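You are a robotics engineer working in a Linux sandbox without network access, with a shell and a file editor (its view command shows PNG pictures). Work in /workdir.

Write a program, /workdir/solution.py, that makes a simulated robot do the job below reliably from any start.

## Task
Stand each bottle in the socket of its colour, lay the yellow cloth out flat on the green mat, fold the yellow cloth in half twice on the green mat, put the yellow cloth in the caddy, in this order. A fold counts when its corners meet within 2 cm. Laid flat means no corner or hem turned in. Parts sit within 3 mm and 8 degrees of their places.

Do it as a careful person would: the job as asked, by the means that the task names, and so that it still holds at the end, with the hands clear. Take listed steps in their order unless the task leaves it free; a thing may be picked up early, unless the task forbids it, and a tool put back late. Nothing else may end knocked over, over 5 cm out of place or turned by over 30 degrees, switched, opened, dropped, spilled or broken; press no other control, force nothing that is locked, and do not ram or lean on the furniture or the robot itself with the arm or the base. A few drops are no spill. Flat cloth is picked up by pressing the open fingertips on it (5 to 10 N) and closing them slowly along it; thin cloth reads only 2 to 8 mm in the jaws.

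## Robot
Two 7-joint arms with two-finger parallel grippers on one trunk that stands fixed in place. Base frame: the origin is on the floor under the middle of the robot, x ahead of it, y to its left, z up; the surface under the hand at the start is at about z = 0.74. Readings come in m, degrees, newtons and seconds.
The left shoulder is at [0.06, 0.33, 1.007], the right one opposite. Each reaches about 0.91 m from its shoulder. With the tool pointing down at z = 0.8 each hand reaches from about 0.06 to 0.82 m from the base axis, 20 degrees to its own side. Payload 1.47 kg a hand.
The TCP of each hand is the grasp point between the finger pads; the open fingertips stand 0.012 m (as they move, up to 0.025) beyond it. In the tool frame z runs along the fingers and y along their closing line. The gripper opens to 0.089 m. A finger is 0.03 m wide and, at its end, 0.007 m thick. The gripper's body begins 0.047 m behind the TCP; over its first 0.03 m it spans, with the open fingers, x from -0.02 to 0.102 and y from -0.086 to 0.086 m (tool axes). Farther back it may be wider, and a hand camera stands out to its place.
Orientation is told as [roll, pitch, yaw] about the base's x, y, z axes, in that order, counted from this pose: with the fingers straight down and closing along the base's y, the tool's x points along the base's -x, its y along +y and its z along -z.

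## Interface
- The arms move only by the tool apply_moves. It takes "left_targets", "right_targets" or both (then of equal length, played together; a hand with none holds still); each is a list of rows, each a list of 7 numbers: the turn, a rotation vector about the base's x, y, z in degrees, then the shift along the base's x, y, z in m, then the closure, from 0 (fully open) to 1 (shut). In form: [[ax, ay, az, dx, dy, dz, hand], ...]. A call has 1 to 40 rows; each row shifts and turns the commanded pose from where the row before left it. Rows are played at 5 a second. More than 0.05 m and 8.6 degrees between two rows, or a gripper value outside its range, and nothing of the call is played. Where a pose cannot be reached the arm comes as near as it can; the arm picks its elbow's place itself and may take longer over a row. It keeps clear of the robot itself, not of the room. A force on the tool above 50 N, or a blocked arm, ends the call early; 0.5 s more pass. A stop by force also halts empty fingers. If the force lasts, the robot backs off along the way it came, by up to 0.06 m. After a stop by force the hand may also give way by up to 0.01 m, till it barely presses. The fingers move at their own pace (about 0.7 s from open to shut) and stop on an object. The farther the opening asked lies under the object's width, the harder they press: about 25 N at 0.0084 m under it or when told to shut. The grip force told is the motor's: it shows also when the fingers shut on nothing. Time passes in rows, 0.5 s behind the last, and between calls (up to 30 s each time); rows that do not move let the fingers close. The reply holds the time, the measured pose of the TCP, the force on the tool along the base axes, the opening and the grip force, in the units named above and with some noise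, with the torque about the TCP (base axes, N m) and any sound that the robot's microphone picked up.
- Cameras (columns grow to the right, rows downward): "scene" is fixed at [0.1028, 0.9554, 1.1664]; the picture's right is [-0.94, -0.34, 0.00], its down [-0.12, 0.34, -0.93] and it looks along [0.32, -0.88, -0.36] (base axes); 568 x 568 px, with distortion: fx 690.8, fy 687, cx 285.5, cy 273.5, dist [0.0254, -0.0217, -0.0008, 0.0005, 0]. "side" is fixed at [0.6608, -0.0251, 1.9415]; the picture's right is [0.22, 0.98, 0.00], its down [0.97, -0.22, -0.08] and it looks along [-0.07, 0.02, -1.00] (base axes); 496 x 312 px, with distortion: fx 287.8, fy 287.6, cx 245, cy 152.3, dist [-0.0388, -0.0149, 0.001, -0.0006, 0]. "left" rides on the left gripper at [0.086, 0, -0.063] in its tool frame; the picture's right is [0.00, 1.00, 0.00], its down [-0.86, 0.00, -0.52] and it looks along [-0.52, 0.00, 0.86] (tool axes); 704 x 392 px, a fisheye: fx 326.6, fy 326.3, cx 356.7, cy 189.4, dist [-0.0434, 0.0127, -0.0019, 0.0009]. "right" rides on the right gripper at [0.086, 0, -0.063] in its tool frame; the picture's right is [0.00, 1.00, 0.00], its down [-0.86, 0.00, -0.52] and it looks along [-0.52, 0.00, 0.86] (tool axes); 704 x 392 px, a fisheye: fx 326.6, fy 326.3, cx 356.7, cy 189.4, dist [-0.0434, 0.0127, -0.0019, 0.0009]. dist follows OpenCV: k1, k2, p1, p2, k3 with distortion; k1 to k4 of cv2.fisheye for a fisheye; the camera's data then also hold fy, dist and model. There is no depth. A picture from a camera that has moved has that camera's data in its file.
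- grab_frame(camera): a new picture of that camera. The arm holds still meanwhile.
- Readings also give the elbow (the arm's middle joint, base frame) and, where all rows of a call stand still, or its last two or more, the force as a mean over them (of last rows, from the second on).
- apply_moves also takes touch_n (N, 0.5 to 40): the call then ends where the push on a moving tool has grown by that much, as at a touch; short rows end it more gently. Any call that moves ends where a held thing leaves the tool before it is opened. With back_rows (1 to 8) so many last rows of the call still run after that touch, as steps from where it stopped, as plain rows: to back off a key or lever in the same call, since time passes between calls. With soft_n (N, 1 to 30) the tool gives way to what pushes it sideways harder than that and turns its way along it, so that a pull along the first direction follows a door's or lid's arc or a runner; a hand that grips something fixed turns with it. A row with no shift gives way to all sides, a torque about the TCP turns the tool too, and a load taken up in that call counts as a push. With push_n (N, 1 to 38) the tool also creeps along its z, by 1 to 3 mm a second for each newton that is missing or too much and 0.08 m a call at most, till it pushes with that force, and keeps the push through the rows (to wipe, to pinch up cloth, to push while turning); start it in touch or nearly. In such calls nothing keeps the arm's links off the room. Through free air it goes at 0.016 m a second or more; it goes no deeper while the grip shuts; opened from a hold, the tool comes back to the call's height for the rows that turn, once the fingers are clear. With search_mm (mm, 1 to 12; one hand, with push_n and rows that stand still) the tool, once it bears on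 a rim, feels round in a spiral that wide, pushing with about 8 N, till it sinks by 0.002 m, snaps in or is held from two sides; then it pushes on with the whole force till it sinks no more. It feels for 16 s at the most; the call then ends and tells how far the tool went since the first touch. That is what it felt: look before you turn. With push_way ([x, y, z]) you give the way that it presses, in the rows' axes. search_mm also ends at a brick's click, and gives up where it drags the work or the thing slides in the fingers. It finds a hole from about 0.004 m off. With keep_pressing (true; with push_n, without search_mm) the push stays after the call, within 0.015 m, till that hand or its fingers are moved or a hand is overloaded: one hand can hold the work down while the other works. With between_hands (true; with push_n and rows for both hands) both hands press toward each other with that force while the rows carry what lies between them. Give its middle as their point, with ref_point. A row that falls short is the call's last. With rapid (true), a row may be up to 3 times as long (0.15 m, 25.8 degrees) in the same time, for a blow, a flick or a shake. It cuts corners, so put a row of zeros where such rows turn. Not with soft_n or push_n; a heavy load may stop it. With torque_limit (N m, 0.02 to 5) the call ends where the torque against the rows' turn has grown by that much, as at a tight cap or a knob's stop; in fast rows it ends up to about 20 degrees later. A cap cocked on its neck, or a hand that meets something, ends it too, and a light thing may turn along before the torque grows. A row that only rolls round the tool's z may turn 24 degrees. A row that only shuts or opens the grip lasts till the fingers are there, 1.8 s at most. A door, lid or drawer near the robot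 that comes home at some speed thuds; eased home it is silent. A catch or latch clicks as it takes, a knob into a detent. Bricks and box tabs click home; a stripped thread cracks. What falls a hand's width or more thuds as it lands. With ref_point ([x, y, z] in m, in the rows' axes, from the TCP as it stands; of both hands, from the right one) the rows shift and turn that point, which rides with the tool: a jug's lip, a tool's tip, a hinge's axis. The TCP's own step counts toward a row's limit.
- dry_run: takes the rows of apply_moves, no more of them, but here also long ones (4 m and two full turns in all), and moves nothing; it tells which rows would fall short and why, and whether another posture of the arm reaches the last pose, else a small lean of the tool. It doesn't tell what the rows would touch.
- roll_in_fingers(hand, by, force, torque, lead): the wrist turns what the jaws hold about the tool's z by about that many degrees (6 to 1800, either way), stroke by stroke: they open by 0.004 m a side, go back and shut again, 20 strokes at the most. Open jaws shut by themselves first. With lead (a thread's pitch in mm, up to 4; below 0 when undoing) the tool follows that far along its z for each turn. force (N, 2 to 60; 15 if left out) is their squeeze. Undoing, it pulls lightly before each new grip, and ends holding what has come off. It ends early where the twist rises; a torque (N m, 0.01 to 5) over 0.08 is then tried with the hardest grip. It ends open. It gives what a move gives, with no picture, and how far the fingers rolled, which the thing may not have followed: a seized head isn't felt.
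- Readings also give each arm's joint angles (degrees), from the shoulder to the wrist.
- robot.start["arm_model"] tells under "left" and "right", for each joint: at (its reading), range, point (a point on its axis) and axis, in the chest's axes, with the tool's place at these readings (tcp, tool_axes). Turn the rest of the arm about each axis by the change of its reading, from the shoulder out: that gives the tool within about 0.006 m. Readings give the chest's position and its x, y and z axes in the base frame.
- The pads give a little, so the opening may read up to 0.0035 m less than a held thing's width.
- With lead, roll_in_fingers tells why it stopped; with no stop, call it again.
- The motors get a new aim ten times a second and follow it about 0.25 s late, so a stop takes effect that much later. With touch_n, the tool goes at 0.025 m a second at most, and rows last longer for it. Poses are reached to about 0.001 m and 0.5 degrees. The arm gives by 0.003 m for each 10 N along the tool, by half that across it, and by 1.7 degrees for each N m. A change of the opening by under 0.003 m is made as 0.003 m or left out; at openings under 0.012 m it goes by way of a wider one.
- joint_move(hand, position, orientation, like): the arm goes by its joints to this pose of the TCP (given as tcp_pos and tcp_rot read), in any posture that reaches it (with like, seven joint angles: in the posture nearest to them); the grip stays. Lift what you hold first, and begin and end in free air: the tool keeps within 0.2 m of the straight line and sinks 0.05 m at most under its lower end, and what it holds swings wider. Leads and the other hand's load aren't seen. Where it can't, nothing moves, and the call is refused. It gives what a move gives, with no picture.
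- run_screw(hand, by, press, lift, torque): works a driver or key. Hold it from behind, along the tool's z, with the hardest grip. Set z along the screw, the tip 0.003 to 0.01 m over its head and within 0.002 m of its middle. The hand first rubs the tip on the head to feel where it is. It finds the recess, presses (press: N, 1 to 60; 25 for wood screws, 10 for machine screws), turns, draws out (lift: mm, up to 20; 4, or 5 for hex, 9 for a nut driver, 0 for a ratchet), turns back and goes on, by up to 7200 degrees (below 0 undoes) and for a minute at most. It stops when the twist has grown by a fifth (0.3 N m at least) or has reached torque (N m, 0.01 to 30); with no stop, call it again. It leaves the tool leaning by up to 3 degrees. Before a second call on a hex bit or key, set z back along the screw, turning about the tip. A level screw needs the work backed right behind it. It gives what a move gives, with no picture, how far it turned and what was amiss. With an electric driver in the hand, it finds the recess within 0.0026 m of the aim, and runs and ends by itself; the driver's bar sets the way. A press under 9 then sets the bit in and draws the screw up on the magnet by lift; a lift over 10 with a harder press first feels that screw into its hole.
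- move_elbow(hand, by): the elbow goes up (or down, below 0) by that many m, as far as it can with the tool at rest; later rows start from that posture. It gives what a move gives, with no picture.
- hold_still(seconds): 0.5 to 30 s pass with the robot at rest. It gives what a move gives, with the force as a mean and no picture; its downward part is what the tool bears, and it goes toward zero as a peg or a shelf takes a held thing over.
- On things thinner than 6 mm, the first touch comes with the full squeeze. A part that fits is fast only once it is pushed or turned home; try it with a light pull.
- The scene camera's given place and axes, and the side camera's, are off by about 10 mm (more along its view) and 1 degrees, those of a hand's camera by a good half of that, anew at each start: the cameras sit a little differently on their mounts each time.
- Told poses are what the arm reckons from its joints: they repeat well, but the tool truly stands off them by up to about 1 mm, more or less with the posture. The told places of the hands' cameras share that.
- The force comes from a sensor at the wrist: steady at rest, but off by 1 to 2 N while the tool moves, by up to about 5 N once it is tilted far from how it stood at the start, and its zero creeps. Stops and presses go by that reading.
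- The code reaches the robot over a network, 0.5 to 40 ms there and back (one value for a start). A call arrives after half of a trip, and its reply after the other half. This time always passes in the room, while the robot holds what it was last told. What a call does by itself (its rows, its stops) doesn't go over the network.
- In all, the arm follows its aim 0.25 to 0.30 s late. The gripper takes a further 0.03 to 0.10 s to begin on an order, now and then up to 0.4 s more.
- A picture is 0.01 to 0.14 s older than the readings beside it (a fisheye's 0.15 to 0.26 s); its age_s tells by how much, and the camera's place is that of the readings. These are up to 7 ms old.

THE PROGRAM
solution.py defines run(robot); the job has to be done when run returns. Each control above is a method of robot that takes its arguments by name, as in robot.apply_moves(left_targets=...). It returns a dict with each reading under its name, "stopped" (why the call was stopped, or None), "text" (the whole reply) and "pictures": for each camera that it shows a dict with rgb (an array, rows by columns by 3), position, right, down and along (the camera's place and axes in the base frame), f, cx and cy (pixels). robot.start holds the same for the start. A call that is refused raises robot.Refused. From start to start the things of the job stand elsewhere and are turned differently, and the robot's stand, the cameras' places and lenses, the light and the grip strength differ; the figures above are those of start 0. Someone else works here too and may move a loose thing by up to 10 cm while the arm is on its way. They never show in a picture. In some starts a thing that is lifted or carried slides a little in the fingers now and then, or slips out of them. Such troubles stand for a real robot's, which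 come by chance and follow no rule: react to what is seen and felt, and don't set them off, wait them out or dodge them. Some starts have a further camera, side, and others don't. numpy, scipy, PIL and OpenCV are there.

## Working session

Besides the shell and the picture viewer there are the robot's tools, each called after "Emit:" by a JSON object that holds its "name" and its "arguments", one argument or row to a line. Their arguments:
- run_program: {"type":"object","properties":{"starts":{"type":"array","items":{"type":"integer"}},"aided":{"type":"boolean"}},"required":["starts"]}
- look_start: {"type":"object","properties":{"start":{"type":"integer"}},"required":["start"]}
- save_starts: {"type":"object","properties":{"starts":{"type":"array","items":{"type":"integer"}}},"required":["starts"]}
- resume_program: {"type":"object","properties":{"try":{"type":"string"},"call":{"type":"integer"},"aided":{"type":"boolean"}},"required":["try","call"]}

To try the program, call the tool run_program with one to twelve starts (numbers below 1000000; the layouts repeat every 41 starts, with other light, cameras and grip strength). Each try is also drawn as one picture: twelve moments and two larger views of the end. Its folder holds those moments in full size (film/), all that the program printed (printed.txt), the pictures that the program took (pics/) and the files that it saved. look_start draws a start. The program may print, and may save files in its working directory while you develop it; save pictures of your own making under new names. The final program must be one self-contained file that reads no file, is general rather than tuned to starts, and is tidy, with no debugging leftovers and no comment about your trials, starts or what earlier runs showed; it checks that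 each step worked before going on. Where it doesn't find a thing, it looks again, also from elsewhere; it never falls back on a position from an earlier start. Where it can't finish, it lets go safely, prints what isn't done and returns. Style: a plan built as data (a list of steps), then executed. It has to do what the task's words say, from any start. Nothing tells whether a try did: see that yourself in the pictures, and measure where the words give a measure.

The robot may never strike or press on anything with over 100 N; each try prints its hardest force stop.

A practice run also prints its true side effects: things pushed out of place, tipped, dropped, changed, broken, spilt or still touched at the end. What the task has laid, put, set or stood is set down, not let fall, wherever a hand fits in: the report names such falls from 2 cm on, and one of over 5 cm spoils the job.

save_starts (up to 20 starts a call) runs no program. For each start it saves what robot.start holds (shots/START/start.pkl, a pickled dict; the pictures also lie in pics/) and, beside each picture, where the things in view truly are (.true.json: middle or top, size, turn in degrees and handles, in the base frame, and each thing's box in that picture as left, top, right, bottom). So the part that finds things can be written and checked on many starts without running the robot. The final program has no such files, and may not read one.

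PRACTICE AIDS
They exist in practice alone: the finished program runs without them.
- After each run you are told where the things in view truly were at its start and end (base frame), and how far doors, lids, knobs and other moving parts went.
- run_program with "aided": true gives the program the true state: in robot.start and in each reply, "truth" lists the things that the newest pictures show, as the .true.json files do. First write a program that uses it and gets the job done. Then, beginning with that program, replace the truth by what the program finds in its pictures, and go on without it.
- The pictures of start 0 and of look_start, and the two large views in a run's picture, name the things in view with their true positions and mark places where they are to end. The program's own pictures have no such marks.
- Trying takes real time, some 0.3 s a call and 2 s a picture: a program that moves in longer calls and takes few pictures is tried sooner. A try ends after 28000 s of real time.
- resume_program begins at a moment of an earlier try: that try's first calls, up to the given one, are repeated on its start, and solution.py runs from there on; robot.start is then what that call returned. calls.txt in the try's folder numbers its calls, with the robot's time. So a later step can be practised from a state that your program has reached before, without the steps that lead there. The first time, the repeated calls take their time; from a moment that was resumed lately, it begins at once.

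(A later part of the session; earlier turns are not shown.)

```bash
cd /workdir; cat dev/src/10_core.py
```

```text
"""Stand the bottles in their sockets, spread the cloth, fold it twice and put it in the caddy."""
from collections import Counter
from contextlib import suppress
from dataclasses import dataclass, field, replace
from itertools import permutations
from typing import Callable

import cv2
import numpy as np
from scipy import ndimage
from scipy.optimize import least_squares
from scipy.spatial.transform import Rotation

TABLE = 0.74
UP = np.array([0.0, 0.0, 1.0])
HANDS = ("left", "right")
SIDE = {"left": 1, "right": -1}
OTHER = {"left": "right", "right": "left"}
SHOULDER = {"left": np.array([0.06, 0.33, 1.007]), "right": np.array([0.06, -0.33, 1.007])}
ELBOW_OUT = {"left": 0.6, "right": 0.40}    # how far to its side each elbow may swing
ELBOW_LOW = 1.02                            # with the elbow that high the forearm clears the bottles
OPEN = 0.089
TIP = 0.025                                 # from the TCP to the tips of the shut fingers
FINGERS_DOWN = np.diag([-1.0, 1.0, -1.0])


class Trouble(Exception):
    """A step did not come out as it should."""


# ---------------------------------------------------------------- geometry

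def vec(*values):
    return np.array(values, float)


def norm(v):
    return np.linalg.norm(v, axis=-1)


def unit(v):
    v = np.asarray(v, float)
    return v / np.maximum(norm(v), 1e-12)[..., None]


def heading(degrees):
    a = np.radians(degrees)
    return np.stack([np.cos(a), np.sin(a)], axis=-1)


def bearing(v):
    return float(np.degrees(np.arctan2(v[1], v[0])))


def across(v):
    """The level vector a quarter turn to the left of v."""
    return np.stack([-v[..., 1], v[..., 0]], axis=-1)


def turned(points, degrees):
    c, s = heading(degrees)
    return np.asarray(points, float) @ np.array([[c, s], [-s, c]])


def at(xy, height=0.0):
    """Points that far above the table."""
    xy = np.asarray(xy, float)[..., :2]
    return np.concatenate([xy, np.zeros(xy.shape[:-1] + (1,)) + TABLE + height], axis=-1)


def wrap(degrees, middle=0.0):
    return (degrees - middle + 180.0) % 360.0 - 180.0 + middle


def to_segment(points, a, b):
    """Distances of points from the segment a-b."""
    t = np.clip((points - a) @ (b - a) / max((b - a) @ (b - a), 1e-12), 0, 1)
    return norm(points - a - t[..., None] * (b - a))


@dataclass
class Pose:
    """Place of the shut fingertips, turn about the vertical, the level way in which the
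    fingers lean (its length in degrees) and the opening (None: as it is)."""
    tip: np.ndarray
    yaw: float
    lean: np.ndarray = field(default_factory=lambda: np.zeros(2))
    gap: float = None

    @property
    def axes(self):
        tilt = Rotation.from_rotvec([self.lean[1], -self.lean[0], 0.0], degrees=True)
        return (tilt * Rotation.from_euler("z", self.yaw, degrees=True)).as_matrix() @ FINGERS_DOWN

    @property
    def tcp(self):
        return self.tip - TIP * self.axes[:, 2]

    def shifted(self, by, **changes):
        return replace(self, tip=self.tip + by, **changes)

    def toward(self, other, t):
        return Pose(self.tip + t * (other.tip - self.tip), self.yaw + t * (other.yaw - self.yaw),
                    self.lean + t * (other.lean - self.lean), self.gap + t * (other.gap - self.gap))


def extension(hand, pose):
    """The distance from the shoulder to the wrist at this pose."""
    along = pose.axes[:, 2]
    flange = pose.tcp - 0.247 * along - SHOULDER[hand]
    way = unit(flange) - 0.2 * UP
    return norm(flange - 0.076 * unit(way - along * (way @ along)))


def slack(hand, pose):
    """How much farther the arm could stretch or fold at this pose."""
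    length = extension(hand, pose)
    return min(0.632 - length, length - 0.18)


def reachable(hand, pose):
    """The pose with as little lean, away from the shoulder or toward it, added as the arm needs."""
    outward = unit(pose.tip[:2] - SHOULDER[hand][:2]) * np.sign(extension(hand, pose) - 0.4)
    for extra in range(60):
        leaning = replace(pose, lean=pose.lean + extra * outward)
        if slack(hand, leaning) > 0:
            break
    return leaning


def gripper_boxes(gap):
    """Boxes that hold one half of the gripper, in the tool's axes."""
    half = (gap or 0.0) / 2
    return np.array([((-0.015, half, -0.030), (0.015, half + 0.011, TIP)),
                     ((-0.016, half, -0.047), (0.016, half + 0.030, -0.030)),
                     ((-0.020, 0.0, -0.130), (0.020, half + 0.048, -0.047)),
                     ((-0.038, 0.0, -0.300), (0.038, 0.055, -0.050)),
                     ((0.0, 0.0, -0.130), (0.105, 0.030, -0.047)),
                     ((-0.062, 0.0, -0.130), (0.0, 0.030, -0.083))])


def gripper_points(pose):
    """Points all over the gripper at this pose."""
    shares = np.moveaxis(np.mgrid[0:1:3j, 0:1:2j, 0:1:4j], 0, -1).reshape(-1, 1, 3)
    low, high = np.moveaxis(gripper_boxes(pose.gap), 1, 0)
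    points = (low + shares * (high - low)).reshape(-1, 3)
    return pose.tcp + np.vstack([points, points * (1, -1, 1)]) @ pose.axes.T


def clearance(pose, points):
    """The least distance between the gripper at this pose and these points."""
    q = (points - pose.tcp) @ pose.axes
    q[:, 1] = abs(q[:, 1])
    boxes = gripper_boxes(pose.gap)
    beyond = np.maximum(boxes[:, 0] - q[:, None], q[:, None] - boxes[:, 1])
    return float((norm(beyond.clip(0)) + beyond.max(axis=2).clip(None, 0)).min(initial=1.0))


def easy_yaw(hand, tip):
    """The yaw at which the last joint stands in the middle of its range."""
    return bearing(tip[:2] - SHOULDER[hand][:2]) + 180.0 * SIDE[hand]


def yaw_fits(hand, pose, margin=15.0):
    return abs(pose.yaw - easy_yaw(hand, pose.tip)) < 180.0 - margin


# ---------------------------------------------------------------- cameras

class View:
    """A picture with its camera. mount corrects the told camera: a turn and a shift in its axes."""

    def __init__(self, picture, mount):
        self.rgb = np.ascontiguousarray(picture["rgb"])
        u, _, vt = np.linalg.svd(np.array([picture[k] for k in ("right", "down", "along")], float).T)
        self.told_axes, self.told_place = u @ vt, np.array(picture["position"], float)
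        self.focus = vec(picture["f"], picture.get("fy", picture["f"]))
        self.centre = vec(picture["cx"], picture["cy"])
        self.dist = np.array(picture["dist"], float)
        self.mount = mount
        hsv = cv2.cvtColor(cv2.GaussianBlur(self.rgb, (0, 0), 0.7).astype(np.float32) / 255, cv2.COLOR_RGB2HSV)
        self.hue, self.sat, self.val = cv2.split(hsv)
        self.mat = (abs(self.hue - 118) < 52) & (self.sat > 0.08) & (self.sat < 0.36) & (self.val > 0.2)
        self.mat_rgb = np.median(self.rgb[self.mat], axis=0) if self.mat.sum() > 2000 else vec(105, 122, 102)
        self.mat_level = self.mat_rgb.max() / 255

    @property
    def axes(self):
        return self.told_axes @ Rotation.from_rotvec(self.mount[:3]).as_matrix()

    @property
    def place(self):
        return self.told_place + self.told_axes @ self.mount[3:]

    def project(self, points):
        q = (np.asarray(points, float) - self.place) @ self.axes
        r = np.hypot(q[..., 0], q[..., 1]) + 1e-12
        t = np.minimum(np.arctan2(r, q[..., 2]), 1.6)
        stretch = t * (1 + t * t * np.polyval(self.dist[::-1], t * t)) / r
        return q[..., :2] * stretch[..., None] * self.focus + self.centre

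    def rays(self, pixels):
        n = (np.asarray(pixels, float) - self.centre) / self.focus
        t = seen = np.maximum(norm(n), 1e-9)
        for _ in range(6):
            t = seen / (1 + t * t * np.polyval(self.dist[::-1], t * t))
        q = np.concatenate([n * (np.sin(t) / seen)[..., None], np.cos(t)[..., None]], axis=-1)
        return q @ self.axes.T

    def hit(self, pixels, height=0.0):
        rays = self.rays(pixels)
        return self.place + rays * ((TABLE + height - self.place[2]) / rays[..., 2])[..., None]

    def inside(self, pixels):
        rows, columns = self.hue.shape
        return ((pixels > 2) & (pixels < (columns - 3, rows - 3))).all(axis=-1) & (norm(pixels - self.centre) < 340)

    def clear(self, pixels):
        """Which pixels lie inside and are not hidden by the hand's own, nearly shut fingers."""
        below = pixels[..., 1] - self.centre[1] - 20
        wedge = (below > 0) & (abs(pixels[..., 0] - self.centre[0]) < 70 + 0.5 * below + 2 * (below - 110).clip(0))
        return self.inside(pixels) & ~wedge

    def tones(self):
        """How much more red and how much less blue than the mat each pixel is."""
        tone = np.log((cv2.GaussianBlur(self.rgb.astype(np.float32), (0, 0), 0.7) + 4) / (self.mat_rgb + 4))
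        return tone[..., 0] - tone[..., 1], tone[..., 1] - tone[..., 2]

    def colour(self, hue):
        """How much each pixel is of that strong hue (None: white), from 0 to 1."""
        if hue is None:
            bright = np.clip((self.val * (1 - self.sat) / self.mat_level - 0.85) / 0.25, 0, 1)
            return bright * np.clip((0.36 - self.sat) / 0.08, 0, 1) * ~self.mat
        width = 7 if 15 < hue < 60 else 15
        near = np.clip((width + 4 - abs(wrap(self.hue - hue))) / 4, 0, 1)
        return near * np.clip((self.sat - (0.58 if 15 < hue < 60 else 0.38)) / 0.08, 0, 1) * (self.val > 0.1)


def sample(image, pixels):
    """The image at these pixels (any shape of at least two axes); 0 outside."""
    if not pixels.size:
        return np.zeros(pixels.shape[:-1] + image.shape[2:])
    grid = pixels.reshape(-1, pixels.shape[-2], 2).astype(np.float32)
    out = cv2.remap(image.astype(np.float32), grid[..., 0], grid[..., 1], cv2.INTER_LINEAR)
    return out.reshape(pixels.shape[:-1] + image.shape[2:])


class Grid:
    """A level raster over the table: rows along x, columns along y."""

    def __init__(self, low, high, cell):
        self.low, self.cell = np.asarray(low, float), cell
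        self.shape = tuple(int(n) for n in np.round((np.asarray(high) - self.low) / cell))
        self.xy = self.low + cell * np.moveaxis(np.indices(self.shape), 0, -1)

    def index(self, xy):
        return (np.asarray(xy)[..., :2] - self.low) / self.cell

    def read(self, image, xy, outside=0.0):
        index = np.moveaxis(self.index(xy), -1, 0)
        values = ndimage.map_coordinates(image.astype(float), index.reshape(2, -1), order=1, cval=outside)
        return values.reshape(index.shape[1:])

    def ring_mean(self, image, inner, outer):
        n = int(outer / self.cell) + 1
        r = self.cell * np.hypot(*np.mgrid[-n:n + 1, -n:n + 1])
        kernel = ((r >= inner) & (r <= outer)).astype(np.float32)
        return cv2.filter2D(image.astype(np.float32), -1, kernel / kernel.sum())

    def peak(self, image):
        index = np.unravel_index(np.argmax(image), self.shape)
        return self.xy[index].copy(), float(image[index])


# ---------------------------------------------------------------- arms

class Chain:
    """An arm's joints, to foresee which postures a way of the hand leads through."""

    def __init__(self, hand, model, chest):
        self.hand = hand
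        self.zero, self.range = np.array(model["at"]), np.array(model["range"])
        self.points, self.lines = np.array(model["point"]) + chest, unit(model["axis"])
        self.tcp, self.axes = np.array(model["tcp"]) + chest, np.array(model["tool_axes"]).T

    def solve(self, angles):
        """The TCP, the tool's axes, the Jacobian, and the places of the elbow and of its housing."""
        turn, shift, points, lines = np.eye(3), np.zeros(3), [], []
        for point, line, angle in zip(self.points, self.lines, np.radians(angles - self.zero)):
            points.append(turn @ point + shift)
            lines.append(turn @ line)
            turn = turn @ cv2.Rodrigues(line * angle)[0]
            shift = points[-1] - turn @ point
        tcp = turn @ self.tcp + shift
        jacobian = np.hstack([np.cross(lines, tcp - np.array(points)), lines]).T
        return tcp, turn @ self.axes, jacobian, np.array([points[3], points[3] - 0.095 * lines[3]])

    def track(self, angles, tcp, axes):
        for _ in range(2):
            here, turn, jacobian, _ = self.solve(angles)
            miss = np.append(tcp - here, cv2.Rodrigues(axes @ turn.T)[0])
            angles = angles + np.degrees(jacobian.T @ np.linalg.solve(jacobian @ jacobian.T + 1e-5 * np.eye(6), miss))
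        return angles

    def swivels(self, angles, count=12):
        """Other postures for the same pose of the tool, the nearest first."""
        tcp, axes, jacobian, _ = self.solve(angles)
        ends = [(angles, sign * np.linalg.svd(jacobian)[2][-1]) for sign in (1, -1)]
        for _ in range(count):
            for k, (angles, way) in enumerate(ends):
                free = np.linalg.svd(self.solve(angles)[2])[2][-1]
                way = free * np.sign(free @ way)
                ends[k] = (self.track(angles + 12 * way, tcp, axes), way)
                yield ends[k][0]

    def strain(self, angles, frames):
        """Above 0 where these frames of the tool lead to a joint's end or take the elbow too far in, out or down."""
        worst, side = -1.0, SIDE[self.hand]
        for tcp, axes in frames:
            angles = self.track(angles, tcp, axes)
            beyond = np.maximum(angles - self.range[:, 1], self.range[:, 0] - angles).max()
            elbow = self.solve(angles)[3]
            inward = min(0.17, 0.2 + 0.4 * side * tcp[1]) - side * elbow[0, 1]
            outward = (side * elbow[:, 1]).max() - ELBOW_OUT[self.hand]
            worst = max(worst, outward, 0.3 * inward, ELBOW_LOW - elbow[:, 2].min(), 0.002 * (beyond + 6))
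        return worst


def between(start, goal, count):
    goal = replace(goal, gap=start.gap) if goal.gap is None else goal
    return [start.toward(goal, k / count) for k in range(1, count + 1)]


def rows_needed(start, goal, step, turn):
    swing = np.hypot(goal.yaw - start.yaw, norm(goal.lean - start.lean))
    return max(1, int(np.ceil(max(norm(goal.tip - start.tip) / step, swing / turn))))


class Arms:
    """Moves the hands through poses and takes their pictures."""

    def __init__(self, robot):
        self.robot, self.reply = robot, robot.start
        self.asked_gap = {h: 0.0 if self.reply[h + "_finger_force"] > 2 else min(self.gap(h), OPEN) for h in HANDS}
        self.mount = {h: np.zeros(6) for h in HANDS}
        self.chain = {h: Chain(h, robot.start["arm_model"][h], robot.start["chest position"]) for h in HANDS}

    def angles(self, hand):
        return np.array(self.reply[hand + "_joint angles"])

    def gap(self, hand):
        return self.reply[hand + "_finger_gap"]

    def holds(self, hand):
        return self.asked_gap[hand] == 0 and self.gap(hand) > 0.0005

    def pose(self, hand):
        turn = Rotation.from_euler("xyz", self.reply[hand + "_tcp_rot"], degrees=True)
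        along = turn.apply(-UP)
        lean = unit(along[:2]) * np.degrees(np.arccos(np.clip(-along[2], -1, 1)))
        tip = np.array(self.reply[hand + "_tcp_pos"]) + TIP * along
        level = Rotation.from_rotvec([-lean[1], lean[0], 0.0], degrees=True) * turn
        yaw = wrap(bearing(level.apply([1.0, 0.0, 0.0])), easy_yaw(hand, tip) + SIDE[hand] * self.angles(hand)[6])
        return Pose(tip, yaw, lean, self.asked_gap[hand])

    @property
    def touched(self):
        return "as was asked" in self.reply["text"]

    @property
    def lost(self):
        return "left the tool" in self.reply["text"]

    def play(self, rows, **options):
        """Plays rows (turn, shift, opening) for each hand, until they end or are stopped."""
        count = len(next(iter(rows.values())))
        for first in range(0, count, 40):
            part = {h: r[first:first + 40] for h, r in rows.items()}
            targets = {h + "_targets": [[*map(float, row[:6]), float(np.clip(1 - row[6] / OPEN, 0, 1))] for row in r]
                       for h, r in part.items()}
            self.reply = self.robot.apply_moves(**targets, **options)
            self.asked_gap.update({h: r[-1][6] for h, r in part.items()})
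            if self.reply["stopped"]:
                if not (self.touched or self.lost):
                    raise Trouble(self.reply["stopped"])
                return
            if "would meet" in self.reply["text"] or "out of reach" in self.reply["text"]:
                raise Trouble("an arm fell short of its way")

    def go(self, ways, step=0.04, turn=7.5, rest=0, **options):
        """Takes each hand through its poses, all hands in step, and rests for so many rows."""
        ways = {h: w if isinstance(w, list) else [w] for h, w in ways.items()}
        paths = {h: [self.pose(h)] for h in ways}
        for goals in zip(*ways.values()):
            count = max(rows_needed(paths[h][-1], goal, step, turn) for h, goal in zip(ways, goals))
            for h, goal in zip(ways, goals):
                paths[h] += between(paths[h][-1], goal, count)
        rows = {h: [[*Rotation.from_matrix(b.axes @ a.axes.T).as_rotvec(degrees=True), *(b.tcp - a.tcp), b.gap]
                    for a, b in zip(path, path[1:])] for h, path in paths.items()}
        self.play({h: r + [[0] * 6 + [r[-1][6]]] * rest for h, r in rows.items()}, **options)

    def tuck(self, hand, way):
        """In free air: swings the elbow to where it stays tucked in all along that way."""
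        chain, path = self.chain[hand], [self.pose(hand)]
        for goal in way:
            path += between(path[-1], goal, rows_needed(path[-1], goal, 0.06, 15))
        frames = [(pose.tcp, pose.axes) for pose in path]
        now = chain.strain(self.angles(hand), frames)
        if now <= 0:
            return
        best = (now - 0.005, None)
        for angles in chain.swivels(self.angles(hand)):
            best = min(best, (chain.strain(angles, frames), angles), key=lambda b: b[0])
            if best[0] < -0.015:
                break
        if best[1] is not None:
            self.reply = self.robot.joint_move(hand=hand, position=self.reply[hand + "_tcp_pos"],
                                               orientation=self.reply[hand + "_tcp_rot"], like=best[1].tolist())

    def travel(self, ways, **options):
        """go, for hands that start in free air."""
        for hand, way in ways.items():
            self.tuck(hand, way if isinstance(way, list) else [way])
        self.go(ways, **options)

    def set_gap(self, hands, gap, rest=0):
        self.play({h: [[0] * 6 + [gap]] * (1 + rest) for h in hands})

    def look(self, hand):
        return View(self.robot.grab_frame(camera=hand)["pictures"][hand], self.mount[hand])

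    def viewpoint(self, hand, xy, height, yaw, lean=22.0, gap=OPEN):
        """A pose, the fingers that high, from which the hand's camera looks at xy."""
        pose = Pose(at(xy, height), yaw, -lean * heading(yaw), gap)
        for _ in range(3):
            leaning = reachable(hand, pose)
            camera = leaning.tcp + leaning.axes @ vec(0.086, 0, -0.063)
            along = leaning.axes @ vec(-0.45, 0, 0.89)
            miss = np.asarray(xy) - (camera + along * (TABLE - camera[2]) / along[2])[:2]
            pose = pose.shifted(np.append(0.7 * miss, 0))
        return reachable(hand, pose)
```

```bash
cd /workdir; cat dev/src/20_caddy.py dev/src/25_cloth.py dev/src/30_job.py
```

```text
# ---------------------------------------------------------------- seeing the caddy and the bottles

FLOOR = 0.004                               # the caddy's floor, above the table
RIM = 0.031                                 # the top of the sockets and of the tray's wall
TRAY = vec(0.105, 0.116)                    # half the tray's inside; the caddy's axes start at its middle
CADDY_BOX = (vec(-0.109, -0.192), vec(0.181, 0.120))


@dataclass(frozen=True)
class Bottle:
    name: str
    hue: float
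    radius: float
    height: float                           # of its cap's top
    nozzle: float
    socket: tuple                           # in the caddy's axes

    @property
    def shoulder(self):
        return self.height - 0.0225

    @property
    def top(self):
        return self.height + self.nozzle

    @property
    def profile(self):
        """Circles (height, radius) that make up its shape."""
        return np.array([*((z, self.radius) for z in np.linspace(0.001, self.shoulder, 16)),
                         (self.shoulder + 0.0055, 0.87 * self.radius),
                         *((self.height - z, 0.011) for z in (0.0115, 0.008, 0.004, 0.0))])


BOTTLES = (
    Bottle("red", 4, 0.021, 0.097, 0.017, (-0.0497, -0.154)),
    Bottle("purple", 276, 0.018, 0.101, 0.0, (0.0503, -0.154)),
    Bottle("white", None, 0.0155, 0.093, 0.017, (0.1453, -0.1534)),
    Bottle("blue", 219, 0.0225, 0.118, 0.0, (0.145, 0.0846)),
    Bottle("orange", 24, 0.020, 0.108, 0.0, (0.1452, -0.0694)),
    Bottle("green", 132, 0.0155, 0.093, 0.017, (0.1452, 0.0086)),
)
SOCKET_PLAY, SOCKET_WALL = 0.0017, 0.0033


def in_caddy(caddy, local):
    """Base-frame places of points given in the axes of the caddy (x, y, yaw)."""
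    return caddy[:2] + turned(local, caddy[2])


def caddy_corners(caddy):
    (x0, y0), (x1, y1) = CADDY_BOX
    return in_caddy(caddy, np.array([(x0, y0), (x1, y0), (x1, y1), (x0, y1)]))


def circles(base, axis, profile, count=40):
    """Points on circles round an axis, and their outward directions."""
    first = unit(np.cross(axis, vec(0.3, 1, 0.01)))
    around = heading(np.arange(count) * 360.0 / count) @ np.array([first, np.cross(axis, first)])
    points = base + profile[:, :1, None] * axis + profile[:, 1:, None] * around
    return points.reshape(-1, 3), np.tile(around, (len(profile), 1))


def depth_in_discs(view, points, base, axis, profile):
    """How far inside each circle the line of sight to each point passes."""
    rays = points - view.place
    reach = ((base - view.place) @ axis + profile[:, 0]) / (rays @ axis)[:, None]
    crossings = view.place + reach[..., None] * rays[:, None]
    return profile[:, 1] - norm(crossings - base - profile[:, :1] * axis)


def outline(view, base, profile, axis=UP):
    """Points on the outline of a turned shape as the view sees it, and their outward directions."""
    points, outward = circles(base, axis, profile)
    free = depth_in_discs(view, points, base, axis, profile).max(axis=1) < 0.0001
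    return points[free], outward[free]


def socket_outline(view, base, bottle):
    """The outline of a socket and of the floor seen through it."""
    inner = bottle.radius + SOCKET_PLAY
    points, outward = outline(view, base, np.array([(z, inner + SOCKET_WALL) for z in np.linspace(0, RIM - FLOOR, 6)]))
    bore = np.array([(0, inner), (RIM - FLOOR, inner)])
    edge, away = circles(base, UP, bore)
    open_ = depth_in_discs(view, edge, base, UP, bore).min(axis=1) > -0.0001
    return np.vstack([points, edge[open_]]), np.vstack([outward, -away[open_]])


def measure_edges(view, hue, points, outward, reach):
    """Finds where the colour ends near each point. Gives which were found, their pixels and normals."""
    pixels = view.project(points)
    tangent = np.cross(outward, UP)
    normals = unit(across(view.project(points + 0.001 * tangent) - pixels))
    normals *= np.sign(((view.project(points + 0.001 * outward) - pixels) * normals).sum(axis=1))[:, None]
    steps = np.arange(-reach - 2, reach + 2.1, 0.5)
    line = pixels[:, None] + steps[:, None] * normals[:, None]
    rgb = sample(view.rgb, line)
    if hue is None:
        strength = rgb.min(axis=2)
    else:
        tint = cv2.cvtColor(np.float32([[[hue, 1, 1]]]), cv2.COLOR_HSV2RGB)[0, 0]
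        strength = rgb @ unit(tint - tint.mean())
    drop = strength[:, :-4] - strength[:, 4:]
    own = sample(view.colour(hue), line)
    best = np.argmax(drop * np.exp(-0.5 * (steps[2:-2] / reach) ** 2), axis=1).clip(2, drop.shape[1] - 3)
    rows = np.arange(len(best))
    before, middle, after = (drop[rows, best + k] for k in (-1, 0, 1))
    bend = np.maximum(2 * middle - before - after, 1e-6)
    offset = steps[best + 2] + 0.5 * np.clip(0.5 * (after - before) / bend, -1, 1)
    found = (middle > 10) & (own[rows, best - 1] > 0.4) & (own[rows, best + 6] < 0.5) & view.inside(pixels)
    return found, pixels + offset[:, None] * normals, normals


def spot_caddy(views):
    """The rough pose of the caddy, by its six rings, and how well they match."""
    grid = Grid((0.15, -0.5), (1.0, 0.6), 0.003)
    pixels = [v.project(at(grid.xy, RIM)) for v in views]
    maps = []
    for bottle in BOTTLES:
        r = bottle.radius + SOCKET_PLAY
        scores = []
        for view, px in zip(views, pixels):
            own = sample(view.colour(bottle.hue), px)
            scores.append(grid.ring_mean(own, r - 0.002, r + 0.004) - 0.5 * grid.ring_mean(own, 0, 0.5 * r)
                          - grid.ring_mean(own, r + 0.012, r + 0.020))
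        maps.append(ndimage.gaussian_filter(ndimage.maximum_filter(np.max(scores, axis=0).clip(0), 5), 1.5))
    best = (0.0, None)
    for yaw in range(0, 360, 3):
        total = sum(np.roll(m, np.round(-turned(b.socket, yaw) / grid.cell).astype(int), (0, 1))
                    for m, b in zip(maps, BOTTLES))
        xy, score = grid.peak(total)
        if score > best[0]:
            best = (score, vec(*xy, yaw))
    return best[1], best[0]


def fit_caddy(views, caddy, mounts=(), reaches=(9, 4, 2.5)):
    """Refines the caddy's pose, and these camera mounts with it. Gives the pose and the count of edges that agree."""
    def unpack(x):
        for k, mount in enumerate(mounts):
            mount[:] = x[4 + 6 * k:10 + 6 * k]
        return x[:3]

    def misfit(x):
        pose = unpack(x)
        parts = [((view.project(at(in_caddy(pose, local[:, :2]), local[:, 2:])) - pixels) * normals).sum(axis=1) + x[3]
                 for view, local, pixels, normals in edges]
        return np.concatenate([*parts, (x - start)[:4] / vec(0.02, 0.02, 5, 1), x[4:] / spread])

    spread = np.tile([0.009] * 3 + [0.005] * 3, len(mounts))
    x = start = np.concatenate([caddy, [0.0], *mounts])
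    for reach in reaches:
        edges = []
        for view in views:
            rows = []
            for bottle in BOTTLES:
                points, outward = socket_outline(view, at(in_caddy(x[:3], bottle.socket), FLOOR), bottle)
                found, pixels, normals = measure_edges(view, bottle.hue, points, outward, reach)
                local = np.column_stack([turned(points[:, :2] - x[:2], -x[2]), points[:, 2] - TABLE])
                rows.append(np.hstack([local, pixels, normals])[found])
            edges.append((view, *np.split(np.vstack(rows), [3, 5], axis=1)))
        fit = least_squares(misfit, x, loss="cauchy", f_scale=reach / 4, x_scale="jac")
        x = fit.x
        unpack(x)
    return x[:3], int((abs(fit.fun[:-len(x)]) < 1).sum())


def fit_place(views, hue, shape, xy, reaches=(9, 4, 2.5)):
    """Refines the place of a thing whose outline shape(view, xy) gives. Also gives the share that agrees."""
    def misfit(x):
        parts = [((view.project(points + vec(*x[:2], 0)) - pixels) * normals).sum(axis=1) + x[2]
                 for view, points, pixels, normals in edges]
        return np.concatenate([*parts, x / vec(0.01, 0.01, 0.1)])

    for reach in reaches:
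        edges, expected = [], 0
        for view in views:
            points, outward = shape(view, xy)
            found, pixels, normals = measure_edges(view, hue, points, outward, reach)
            edges.append((view, points[found], pixels[found], normals[found]))
            expected += view.inside(pixels).sum()
        fit = least_squares(misfit, np.zeros(3), loss="cauchy", f_scale=reach / 4, x_scale="jac")
        xy = xy + fit.x[:2]
    return xy, (abs(fit.fun[:-3]) < 1.5).sum() / max(expected, 12)


def fit_bottle(views, bottle, xy):
    """The place of a standing bottle, by the part of it above the label."""
    def shape(view, xy):
        points, outward = outline(view, at(xy, FLOOR), bottle.profile)
        upper = points[:, 2] > TABLE + FLOOR + bottle.shoulder - (0.035 if bottle.hue is None else 0.008)
        return points[upper], outward[upper]

    return fit_place(views, bottle.hue, shape, xy)


def find_bottles(views, near, within):
    """The places of the standing bottles that these views show within that distance of a point."""
    grid = Grid(np.asarray(near) - within, np.asarray(near) + within, 0.003)
    taken = [np.zeros(v.hue.shape, np.uint8) for v in views]
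    places = {}
    for bottle in sorted(BOTTLES, key=lambda b: b.hue is None):
        score, r = 0, bottle.radius
        for view, mask in zip(views, taken):
            own = view.colour(bottle.hue) * (mask == 0 if bottle.hue is None else 1)
            shoulder = sample(own, view.project(at(grid.xy, FLOOR + bottle.shoulder + 0.004)))
            cap = sample(own, view.project(at(grid.xy, FLOOR + bottle.height)))
            score = score + (grid.ring_mean(shoulder, 0, 0.85 * r) * grid.ring_mean(cap, 0, 0.009)
                             - grid.ring_mean(shoulder, r + 0.004, r + 0.011)).clip(0)
        tries = []
        for _ in range(3):
            xy, value = grid.peak(score)
            if value > 0.15:
                tries.append(fit_bottle(views, bottle, xy))
            score = score * (norm(grid.xy - xy) > 0.015)
        xy, share = max(tries, key=lambda t: t[1], default=(None, 0))
        if share > 0.35:
            places[bottle] = xy
            for view, mask in zip(views, taken):
                shape = view.project(circles(at(xy, FLOOR), UP, bottle.profile + (0, 0.002))[0])
                cv2.fillConvexPoly(mask, cv2.convexHull(np.int32(shape)), 1)
    return {b: places[b] for b in BOTTLES if b in places}


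# ---------------------------------------------------------------- seeing the mat and the cloth

CLOTH = 0.31                                # the length of the cloth's hems
MAT = vec(0.54, 0.75)


def largest(mask):
    labels, count = ndimage.label(mask)
    return labels == 1 + np.argmax(np.bincount(labels.ravel(), minlength=2)[1:]) if count else mask


def find_mat(views):
    """The mat's near right and far left corners, by its near and left edges, or None."""
    grid = Grid((0.1, -0.5), (1.0, 0.7), 0.003)
    seen = np.zeros(grid.shape, bool)
    for view in views:
        red, yellow = view.tones()
        pixels = view.project(at(grid.xy))
        seen |= (sample(np.hypot(red, yellow) < 0.09, pixels) > 0.5) & view.inside(pixels)
    xy = grid.xy[largest(ndimage.binary_opening(seen, iterations=3))]
    if len(xy) * grid.cell ** 2 < 0.08:
        return None
    near_right = vec(np.percentile(xy[:, 0], 0.5) - 0.002, np.percentile(xy[:, 1], 99.5) + 0.002 - MAT[1])
    return near_right, near_right + MAT


def fit_line(points):
    """A point on the best line through these points, its direction from first to last, and the largest miss."""
    middle = points.mean(axis=0)
    way = np.linalg.svd(points - middle, full_matrices=False)[2][0]
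    way = way * np.sign(way @ (points[-1] - points[0]) or 1)
    return middle, way, float(abs((points - middle) @ across(way)).max())


def crossing(first, second):
    (a, u, _), (b, v, _) = first, second
    return a + u * ((b - a) @ across(v)) / (u @ across(v) or 1e-9)


@dataclass
class Corner:
    """A point of the cloth's outline that may be one of its own corners."""
    place: np.ndarray
    inward: np.ndarray
    angle: float
    index: int                              # along the outline
    promise: float


class Cloth:
    """The cloth's footprint: the spots that the nearest view shows yellow, where the others roughly agree."""
    STEP = 0.002

    def __init__(self, views, mat, height=0.002):
        self.grid = grid = Grid((0.1, -0.35), (0.95, 0.8), 0.0015)
        on_mat = ((grid.xy > mat[0] + 0.008) & (grid.xy < mat[1] - 0.008)).all(axis=-1)
        nearest, mask, agreed = np.full(grid.shape, 9.0), np.zeros(grid.shape, bool), np.ones(grid.shape, bool)
        for view in views:
            pixels = view.project(at(grid.xy, height))
            red, yellow, light = (sample(image, pixels) for image in (*view.tones(), view.val))
            own = (yellow > 0.40) | ndimage.binary_erosion(on_mat & (red > 0.18) & (yellow > 0.08))
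            own &= (red > 0.02) & (red < 0.34 + 0.17 * yellow) & (light > 0.1)
            distance = np.where(view.clear(pixels), norm(grid.xy - view.place[:2]), 9.0)
            mask = np.where(distance < nearest, own, mask)
            agreed &= ndimage.binary_dilation(own | (distance > 0.5), iterations=4)
            nearest = np.minimum(nearest, distance)
        unseen = nearest > 1
        self.mask = ndimage.binary_fill_holes(largest(ndimage.binary_opening(mask & agreed)))
        self.area = self.mask.sum() * grid.cell ** 2
        self.found = self.area > 0.06 * CLOTH ** 2
        if self.found:
            self.whole = not (ndimage.binary_dilation(self.mask, iterations=2) & unseen).any()
            self.middle = grid.xy[self.mask].mean(axis=0)
            self.outline = self.trace()
            back, ahead = (unit(np.roll(self.outline, k, axis=0) - self.outline) for k in (10, -10))
            self.angles = np.degrees(np.arctan2((across(ahead) * back).sum(axis=1), (ahead * back).sum(axis=1))) % 360

    def trace(self):
        """The outline in even steps, counterclockwise."""
        contour = max(cv2.findContours(np.uint8(self.mask), cv2.RETR_EXTERNAL, cv2.CHAIN_APPROX_NONE)[0], key=len)
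        points = self.grid.low + self.grid.cell * contour[:, 0, ::-1]
        points = points if cv2.contourArea(np.float32(points), True) > 0 else points[::-1]
        points = ndimage.gaussian_filter1d(points, 0.8, axis=0, mode="wrap")
        points = np.vstack([points, points[:1]])
        run = np.append(0, np.cumsum(norm(np.diff(points, axis=0))))
        steps = np.arange(0, run[-1] - self.STEP / 2, self.STEP)
        return np.column_stack([np.interp(steps, run, points[:, k]) for k in (0, 1)])

    def stretch(self, index, start, end):
        """The outline between two distances from one of its points."""
        count = round(abs(end - start) / self.STEP) + 1
        return self.outline[(index + np.round(np.linspace(start, end, count) / self.STEP).astype(int)) % len(self.outline)]

    def covers(self, xy):
        return self.grid.read(self.mask, xy) > 0.5

    def corners(self):
        """The outline's sharp, outward turns, counterclockwise."""
        angle, found = self.angles, []
        for index in np.flatnonzero((angle == ndimage.minimum_filter1d(angle, 21, mode="wrap")) & (angle < 140)):
            sides = [fit_line(self.stretch(index, 0.006 * sign, 0.04 * sign)) for sign in (1, -1)]
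            opening = (bearing(sides[1][1]) - bearing(sides[0][1])) % 360
            blunt = norm(crossing(*sides) - self.outline[index]) * np.sin(np.radians(min(opening, 90) / 2))
            doubt = (max(opening - 95, 0) / 20 + max(80 - opening, 0) / 60 + min(blunt / 0.004, 2)
                     + min(max(side[2] for side in sides) / 0.004, 1))
            found.append(Corner(self.outline[index], heading(bearing(sides[0][1]) + opening / 2), opening, index, 3 - doubt))
        return found

    def hem_promise(self, first, second):
        """How much the outline from one corner on to another looks like one hem."""
        angles = np.roll(self.angles, -first.index)[:(second.index - first.index) % len(self.angles)]
        length, span = len(angles) * self.STEP, norm(second.place - first.place)
        kinks = (abs(angles[10:-10] - 175) - 15).clip(0).sum() / 10
        return 8 * min(span, CLOTH) - 30 * max(span - CLOTH - 0.015, 0) - 15 * max(length - CLOTH - 0.02, 0) - kinks / 30

    def box(self):
        """The corners, counterclockwise, of the four straight sides that fit the outline."""
        corners = cv2.boxPoints(cv2.minAreaRect(np.float32(self.outline * 1000))).astype(float) / 1000
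        corners = corners if cv2.contourArea(np.float32(corners), True) > 0 else corners[::-1]
        for reach in (0.03, 0.012):
            lines = []
            for a, b in zip(corners, np.roll(corners, -1, axis=0)):
                along, aside = (self.outline - a) @ unit(b - a), (self.outline - a) @ across(unit(b - a))
                near = np.flatnonzero((abs(along / norm(b - a) - 0.5) < 0.38) & (abs(aside) < reach))
                lines.append(fit_line(self.outline[near[np.argsort(along[near])]] if len(near) > 15 else np.array([a, b])))
            corners = np.array([crossing(lines[k - 1], lines[k]) for k in range(4)])
        return corners

    def flaw(self):
        """How far the outline is off its box at the worst."""
        box = self.box()
        rim = np.vstack([np.linspace(a, b, 100, endpoint=False) for a, b in zip(box, np.roll(box, -1, axis=0))])
        apart = norm(rim[:, None] - self.outline)
        return max(apart.min(axis=0).max(), apart.min(axis=1).max())

    def sides(self):
        """The lengths of its box's sides, the shortest first."""
        box = self.box()
        return np.sort(norm(box - np.roll(box, 1, axis=0)))

    def fits(self, width, length, under, over, flaw):
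        """Whether it is a rectangle of that size, within these bounds."""
        beyond = self.sides() - (width, width, length, length)
        return self.whole and beyond.min() > -under and beyond.max() < over and self.flaw() < flaw


# ---------------------------------------------------------------- the job

OWN_SIDE = {"left": (0.0, 0.6), "right": (-0.3, 0.15)}     # the y's at which a hand clears the resting one
HOVER = 0.145                               # fingertips that high clear every bottle
OUTLOOKS = ((0.0, 0.0), (-0.06, -0.06), (0.05, 0.05))       # where to look from next, when a look has not done


def above(hand, pose, height=HOVER):
    return reachable(hand, replace(pose, tip=at(pose.tip, height)))


class Job:
    """What is known of the table, and the hands that work on it."""

    def __init__(self, robot):
        self.arms = Arms(robot)
        self.mat = None
        self.caddy = None
        self.home = None                    # where the caddy stood at first
        self.bottles = {}
        self.cloth = None
        self.aim = None                     # where the cloth is to be looked for
        self.surveys = 0
        self.spreads = []                   # the cloth's area before each spreading
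        self.drawn_back = False

    def rest_pose(self, hand):
        tip = vec(0.36, 0.46, 0.98) if hand == "left" else vec(0.27, -0.32, 1.0)
        return Pose(tip, 180.0 * SIDE[hand], vec(0, 0), OPEN)

    def rise(self, *hands, height=0.2):
        poses = {h: self.arms.pose(h) for h in hands}
        low = {h: above(h, p, height) for h, p in poses.items() if p.tip[2] < TABLE + height - 0.005}
        if low:
            self.arms.travel(low)

    def rest(self, hand):
        if norm(self.arms.pose(hand).tip - self.rest_pose(hand).tip) > 0.02:
            self.rise(hand)
            self.arms.travel({hand: self.rest_pose(hand)})

    def look_from(self, hand, xy, height=0.2, yaw=180.0):
        self.rest(OTHER[hand])
        self.rise(hand)
        pose = self.arms.viewpoint(hand, xy, height, yaw * SIDE[hand])
        pose.tip[1] = np.clip(pose.tip[1], *OWN_SIDE[hand])
        self.arms.travel({hand: reachable(hand, pose)}, rest=2)
        return self.arms.look(hand)

    def look_with_both(self, xy, apart, gap):
        self.rise(*HANDS)
        self.arms.travel({h: self.arms.viewpoint(h, xy + vec(0, SIDE[h] * apart / 2), 0.3, 180.0 * SIDE[h], gap=gap)
                          for h in HANDS}, rest=2)
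        return [self.arms.look(h) for h in HANDS]

    def look_at_cloth(self):
        """Looks at the cloth from both hands, again and from elsewhere until all of it shows."""
        xy, self.cloth = self.mat[0] + (0.2, MAT[1] - 0.2) if self.aim is None else self.aim, None
        for aside in (*OUTLOOKS, (0.0, -0.25), (0.0, 0.0)):
            cloth = Cloth(self.look_with_both(np.clip(xy + aside, (0.34, -0.05), (0.6, 0.4)), 0.3, 0.014), self.mat)
            if cloth.found:
                self.cloth = cloth
                self.aim = xy = cloth.middle
                if cloth.whole:
                    break
        if not self.cloth:
            raise Trouble("the cloth is not to be seen")


def survey(job):
    """Finds the mat, the caddy and the bottles, and sets the hands' cameras right by the caddy's rings."""
    aside = vec(*OUTLOOKS[job.surveys % len(OUTLOOKS)])
    job.surveys += 1
    job.bottles = {}
    views = job.look_with_both(vec(0.52, 0.05) + aside, 0.4, OPEN)
    guesses = [caddy for caddy in (job.caddy, spot_caddy(views)) if caddy is not None]
    job.caddy = None
    if not guesses:
        raise Trouble("the caddy is not to be seen")
    caddy, _ = max((fit_caddy(views, guess) for guess in guesses), key=lambda fit: fit[1])
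    middle = in_caddy(caddy, (0.04, -0.04)) + aside / 2
    for hand in HANDS[::-1]:
        for yaw, outward in ((250, 0.06), (160, 0.0), (70, 0.0)):
            views.append(job.look_from(hand, middle + vec(0, outward * SIDE[hand]), yaw=yaw))
    caddy, edges = fit_caddy(views, caddy, list(job.arms.mount.values()))
    job.mat = find_mat(views[:2])
    if edges < 600 or job.mat is None:
        job.arms.mount = {hand: np.zeros(6) for hand in HANDS}
        raise Trouble("the caddy or the mat is not to be seen")
    job.caddy, job.home = caddy, caddy if job.home is None else job.home
    job.bottles = find_bottles(views[2:], caddy[:2], 0.3)
    if len(job.bottles) < len(BOTTLES):
        raise Trouble("a bottle is not to be seen")
```

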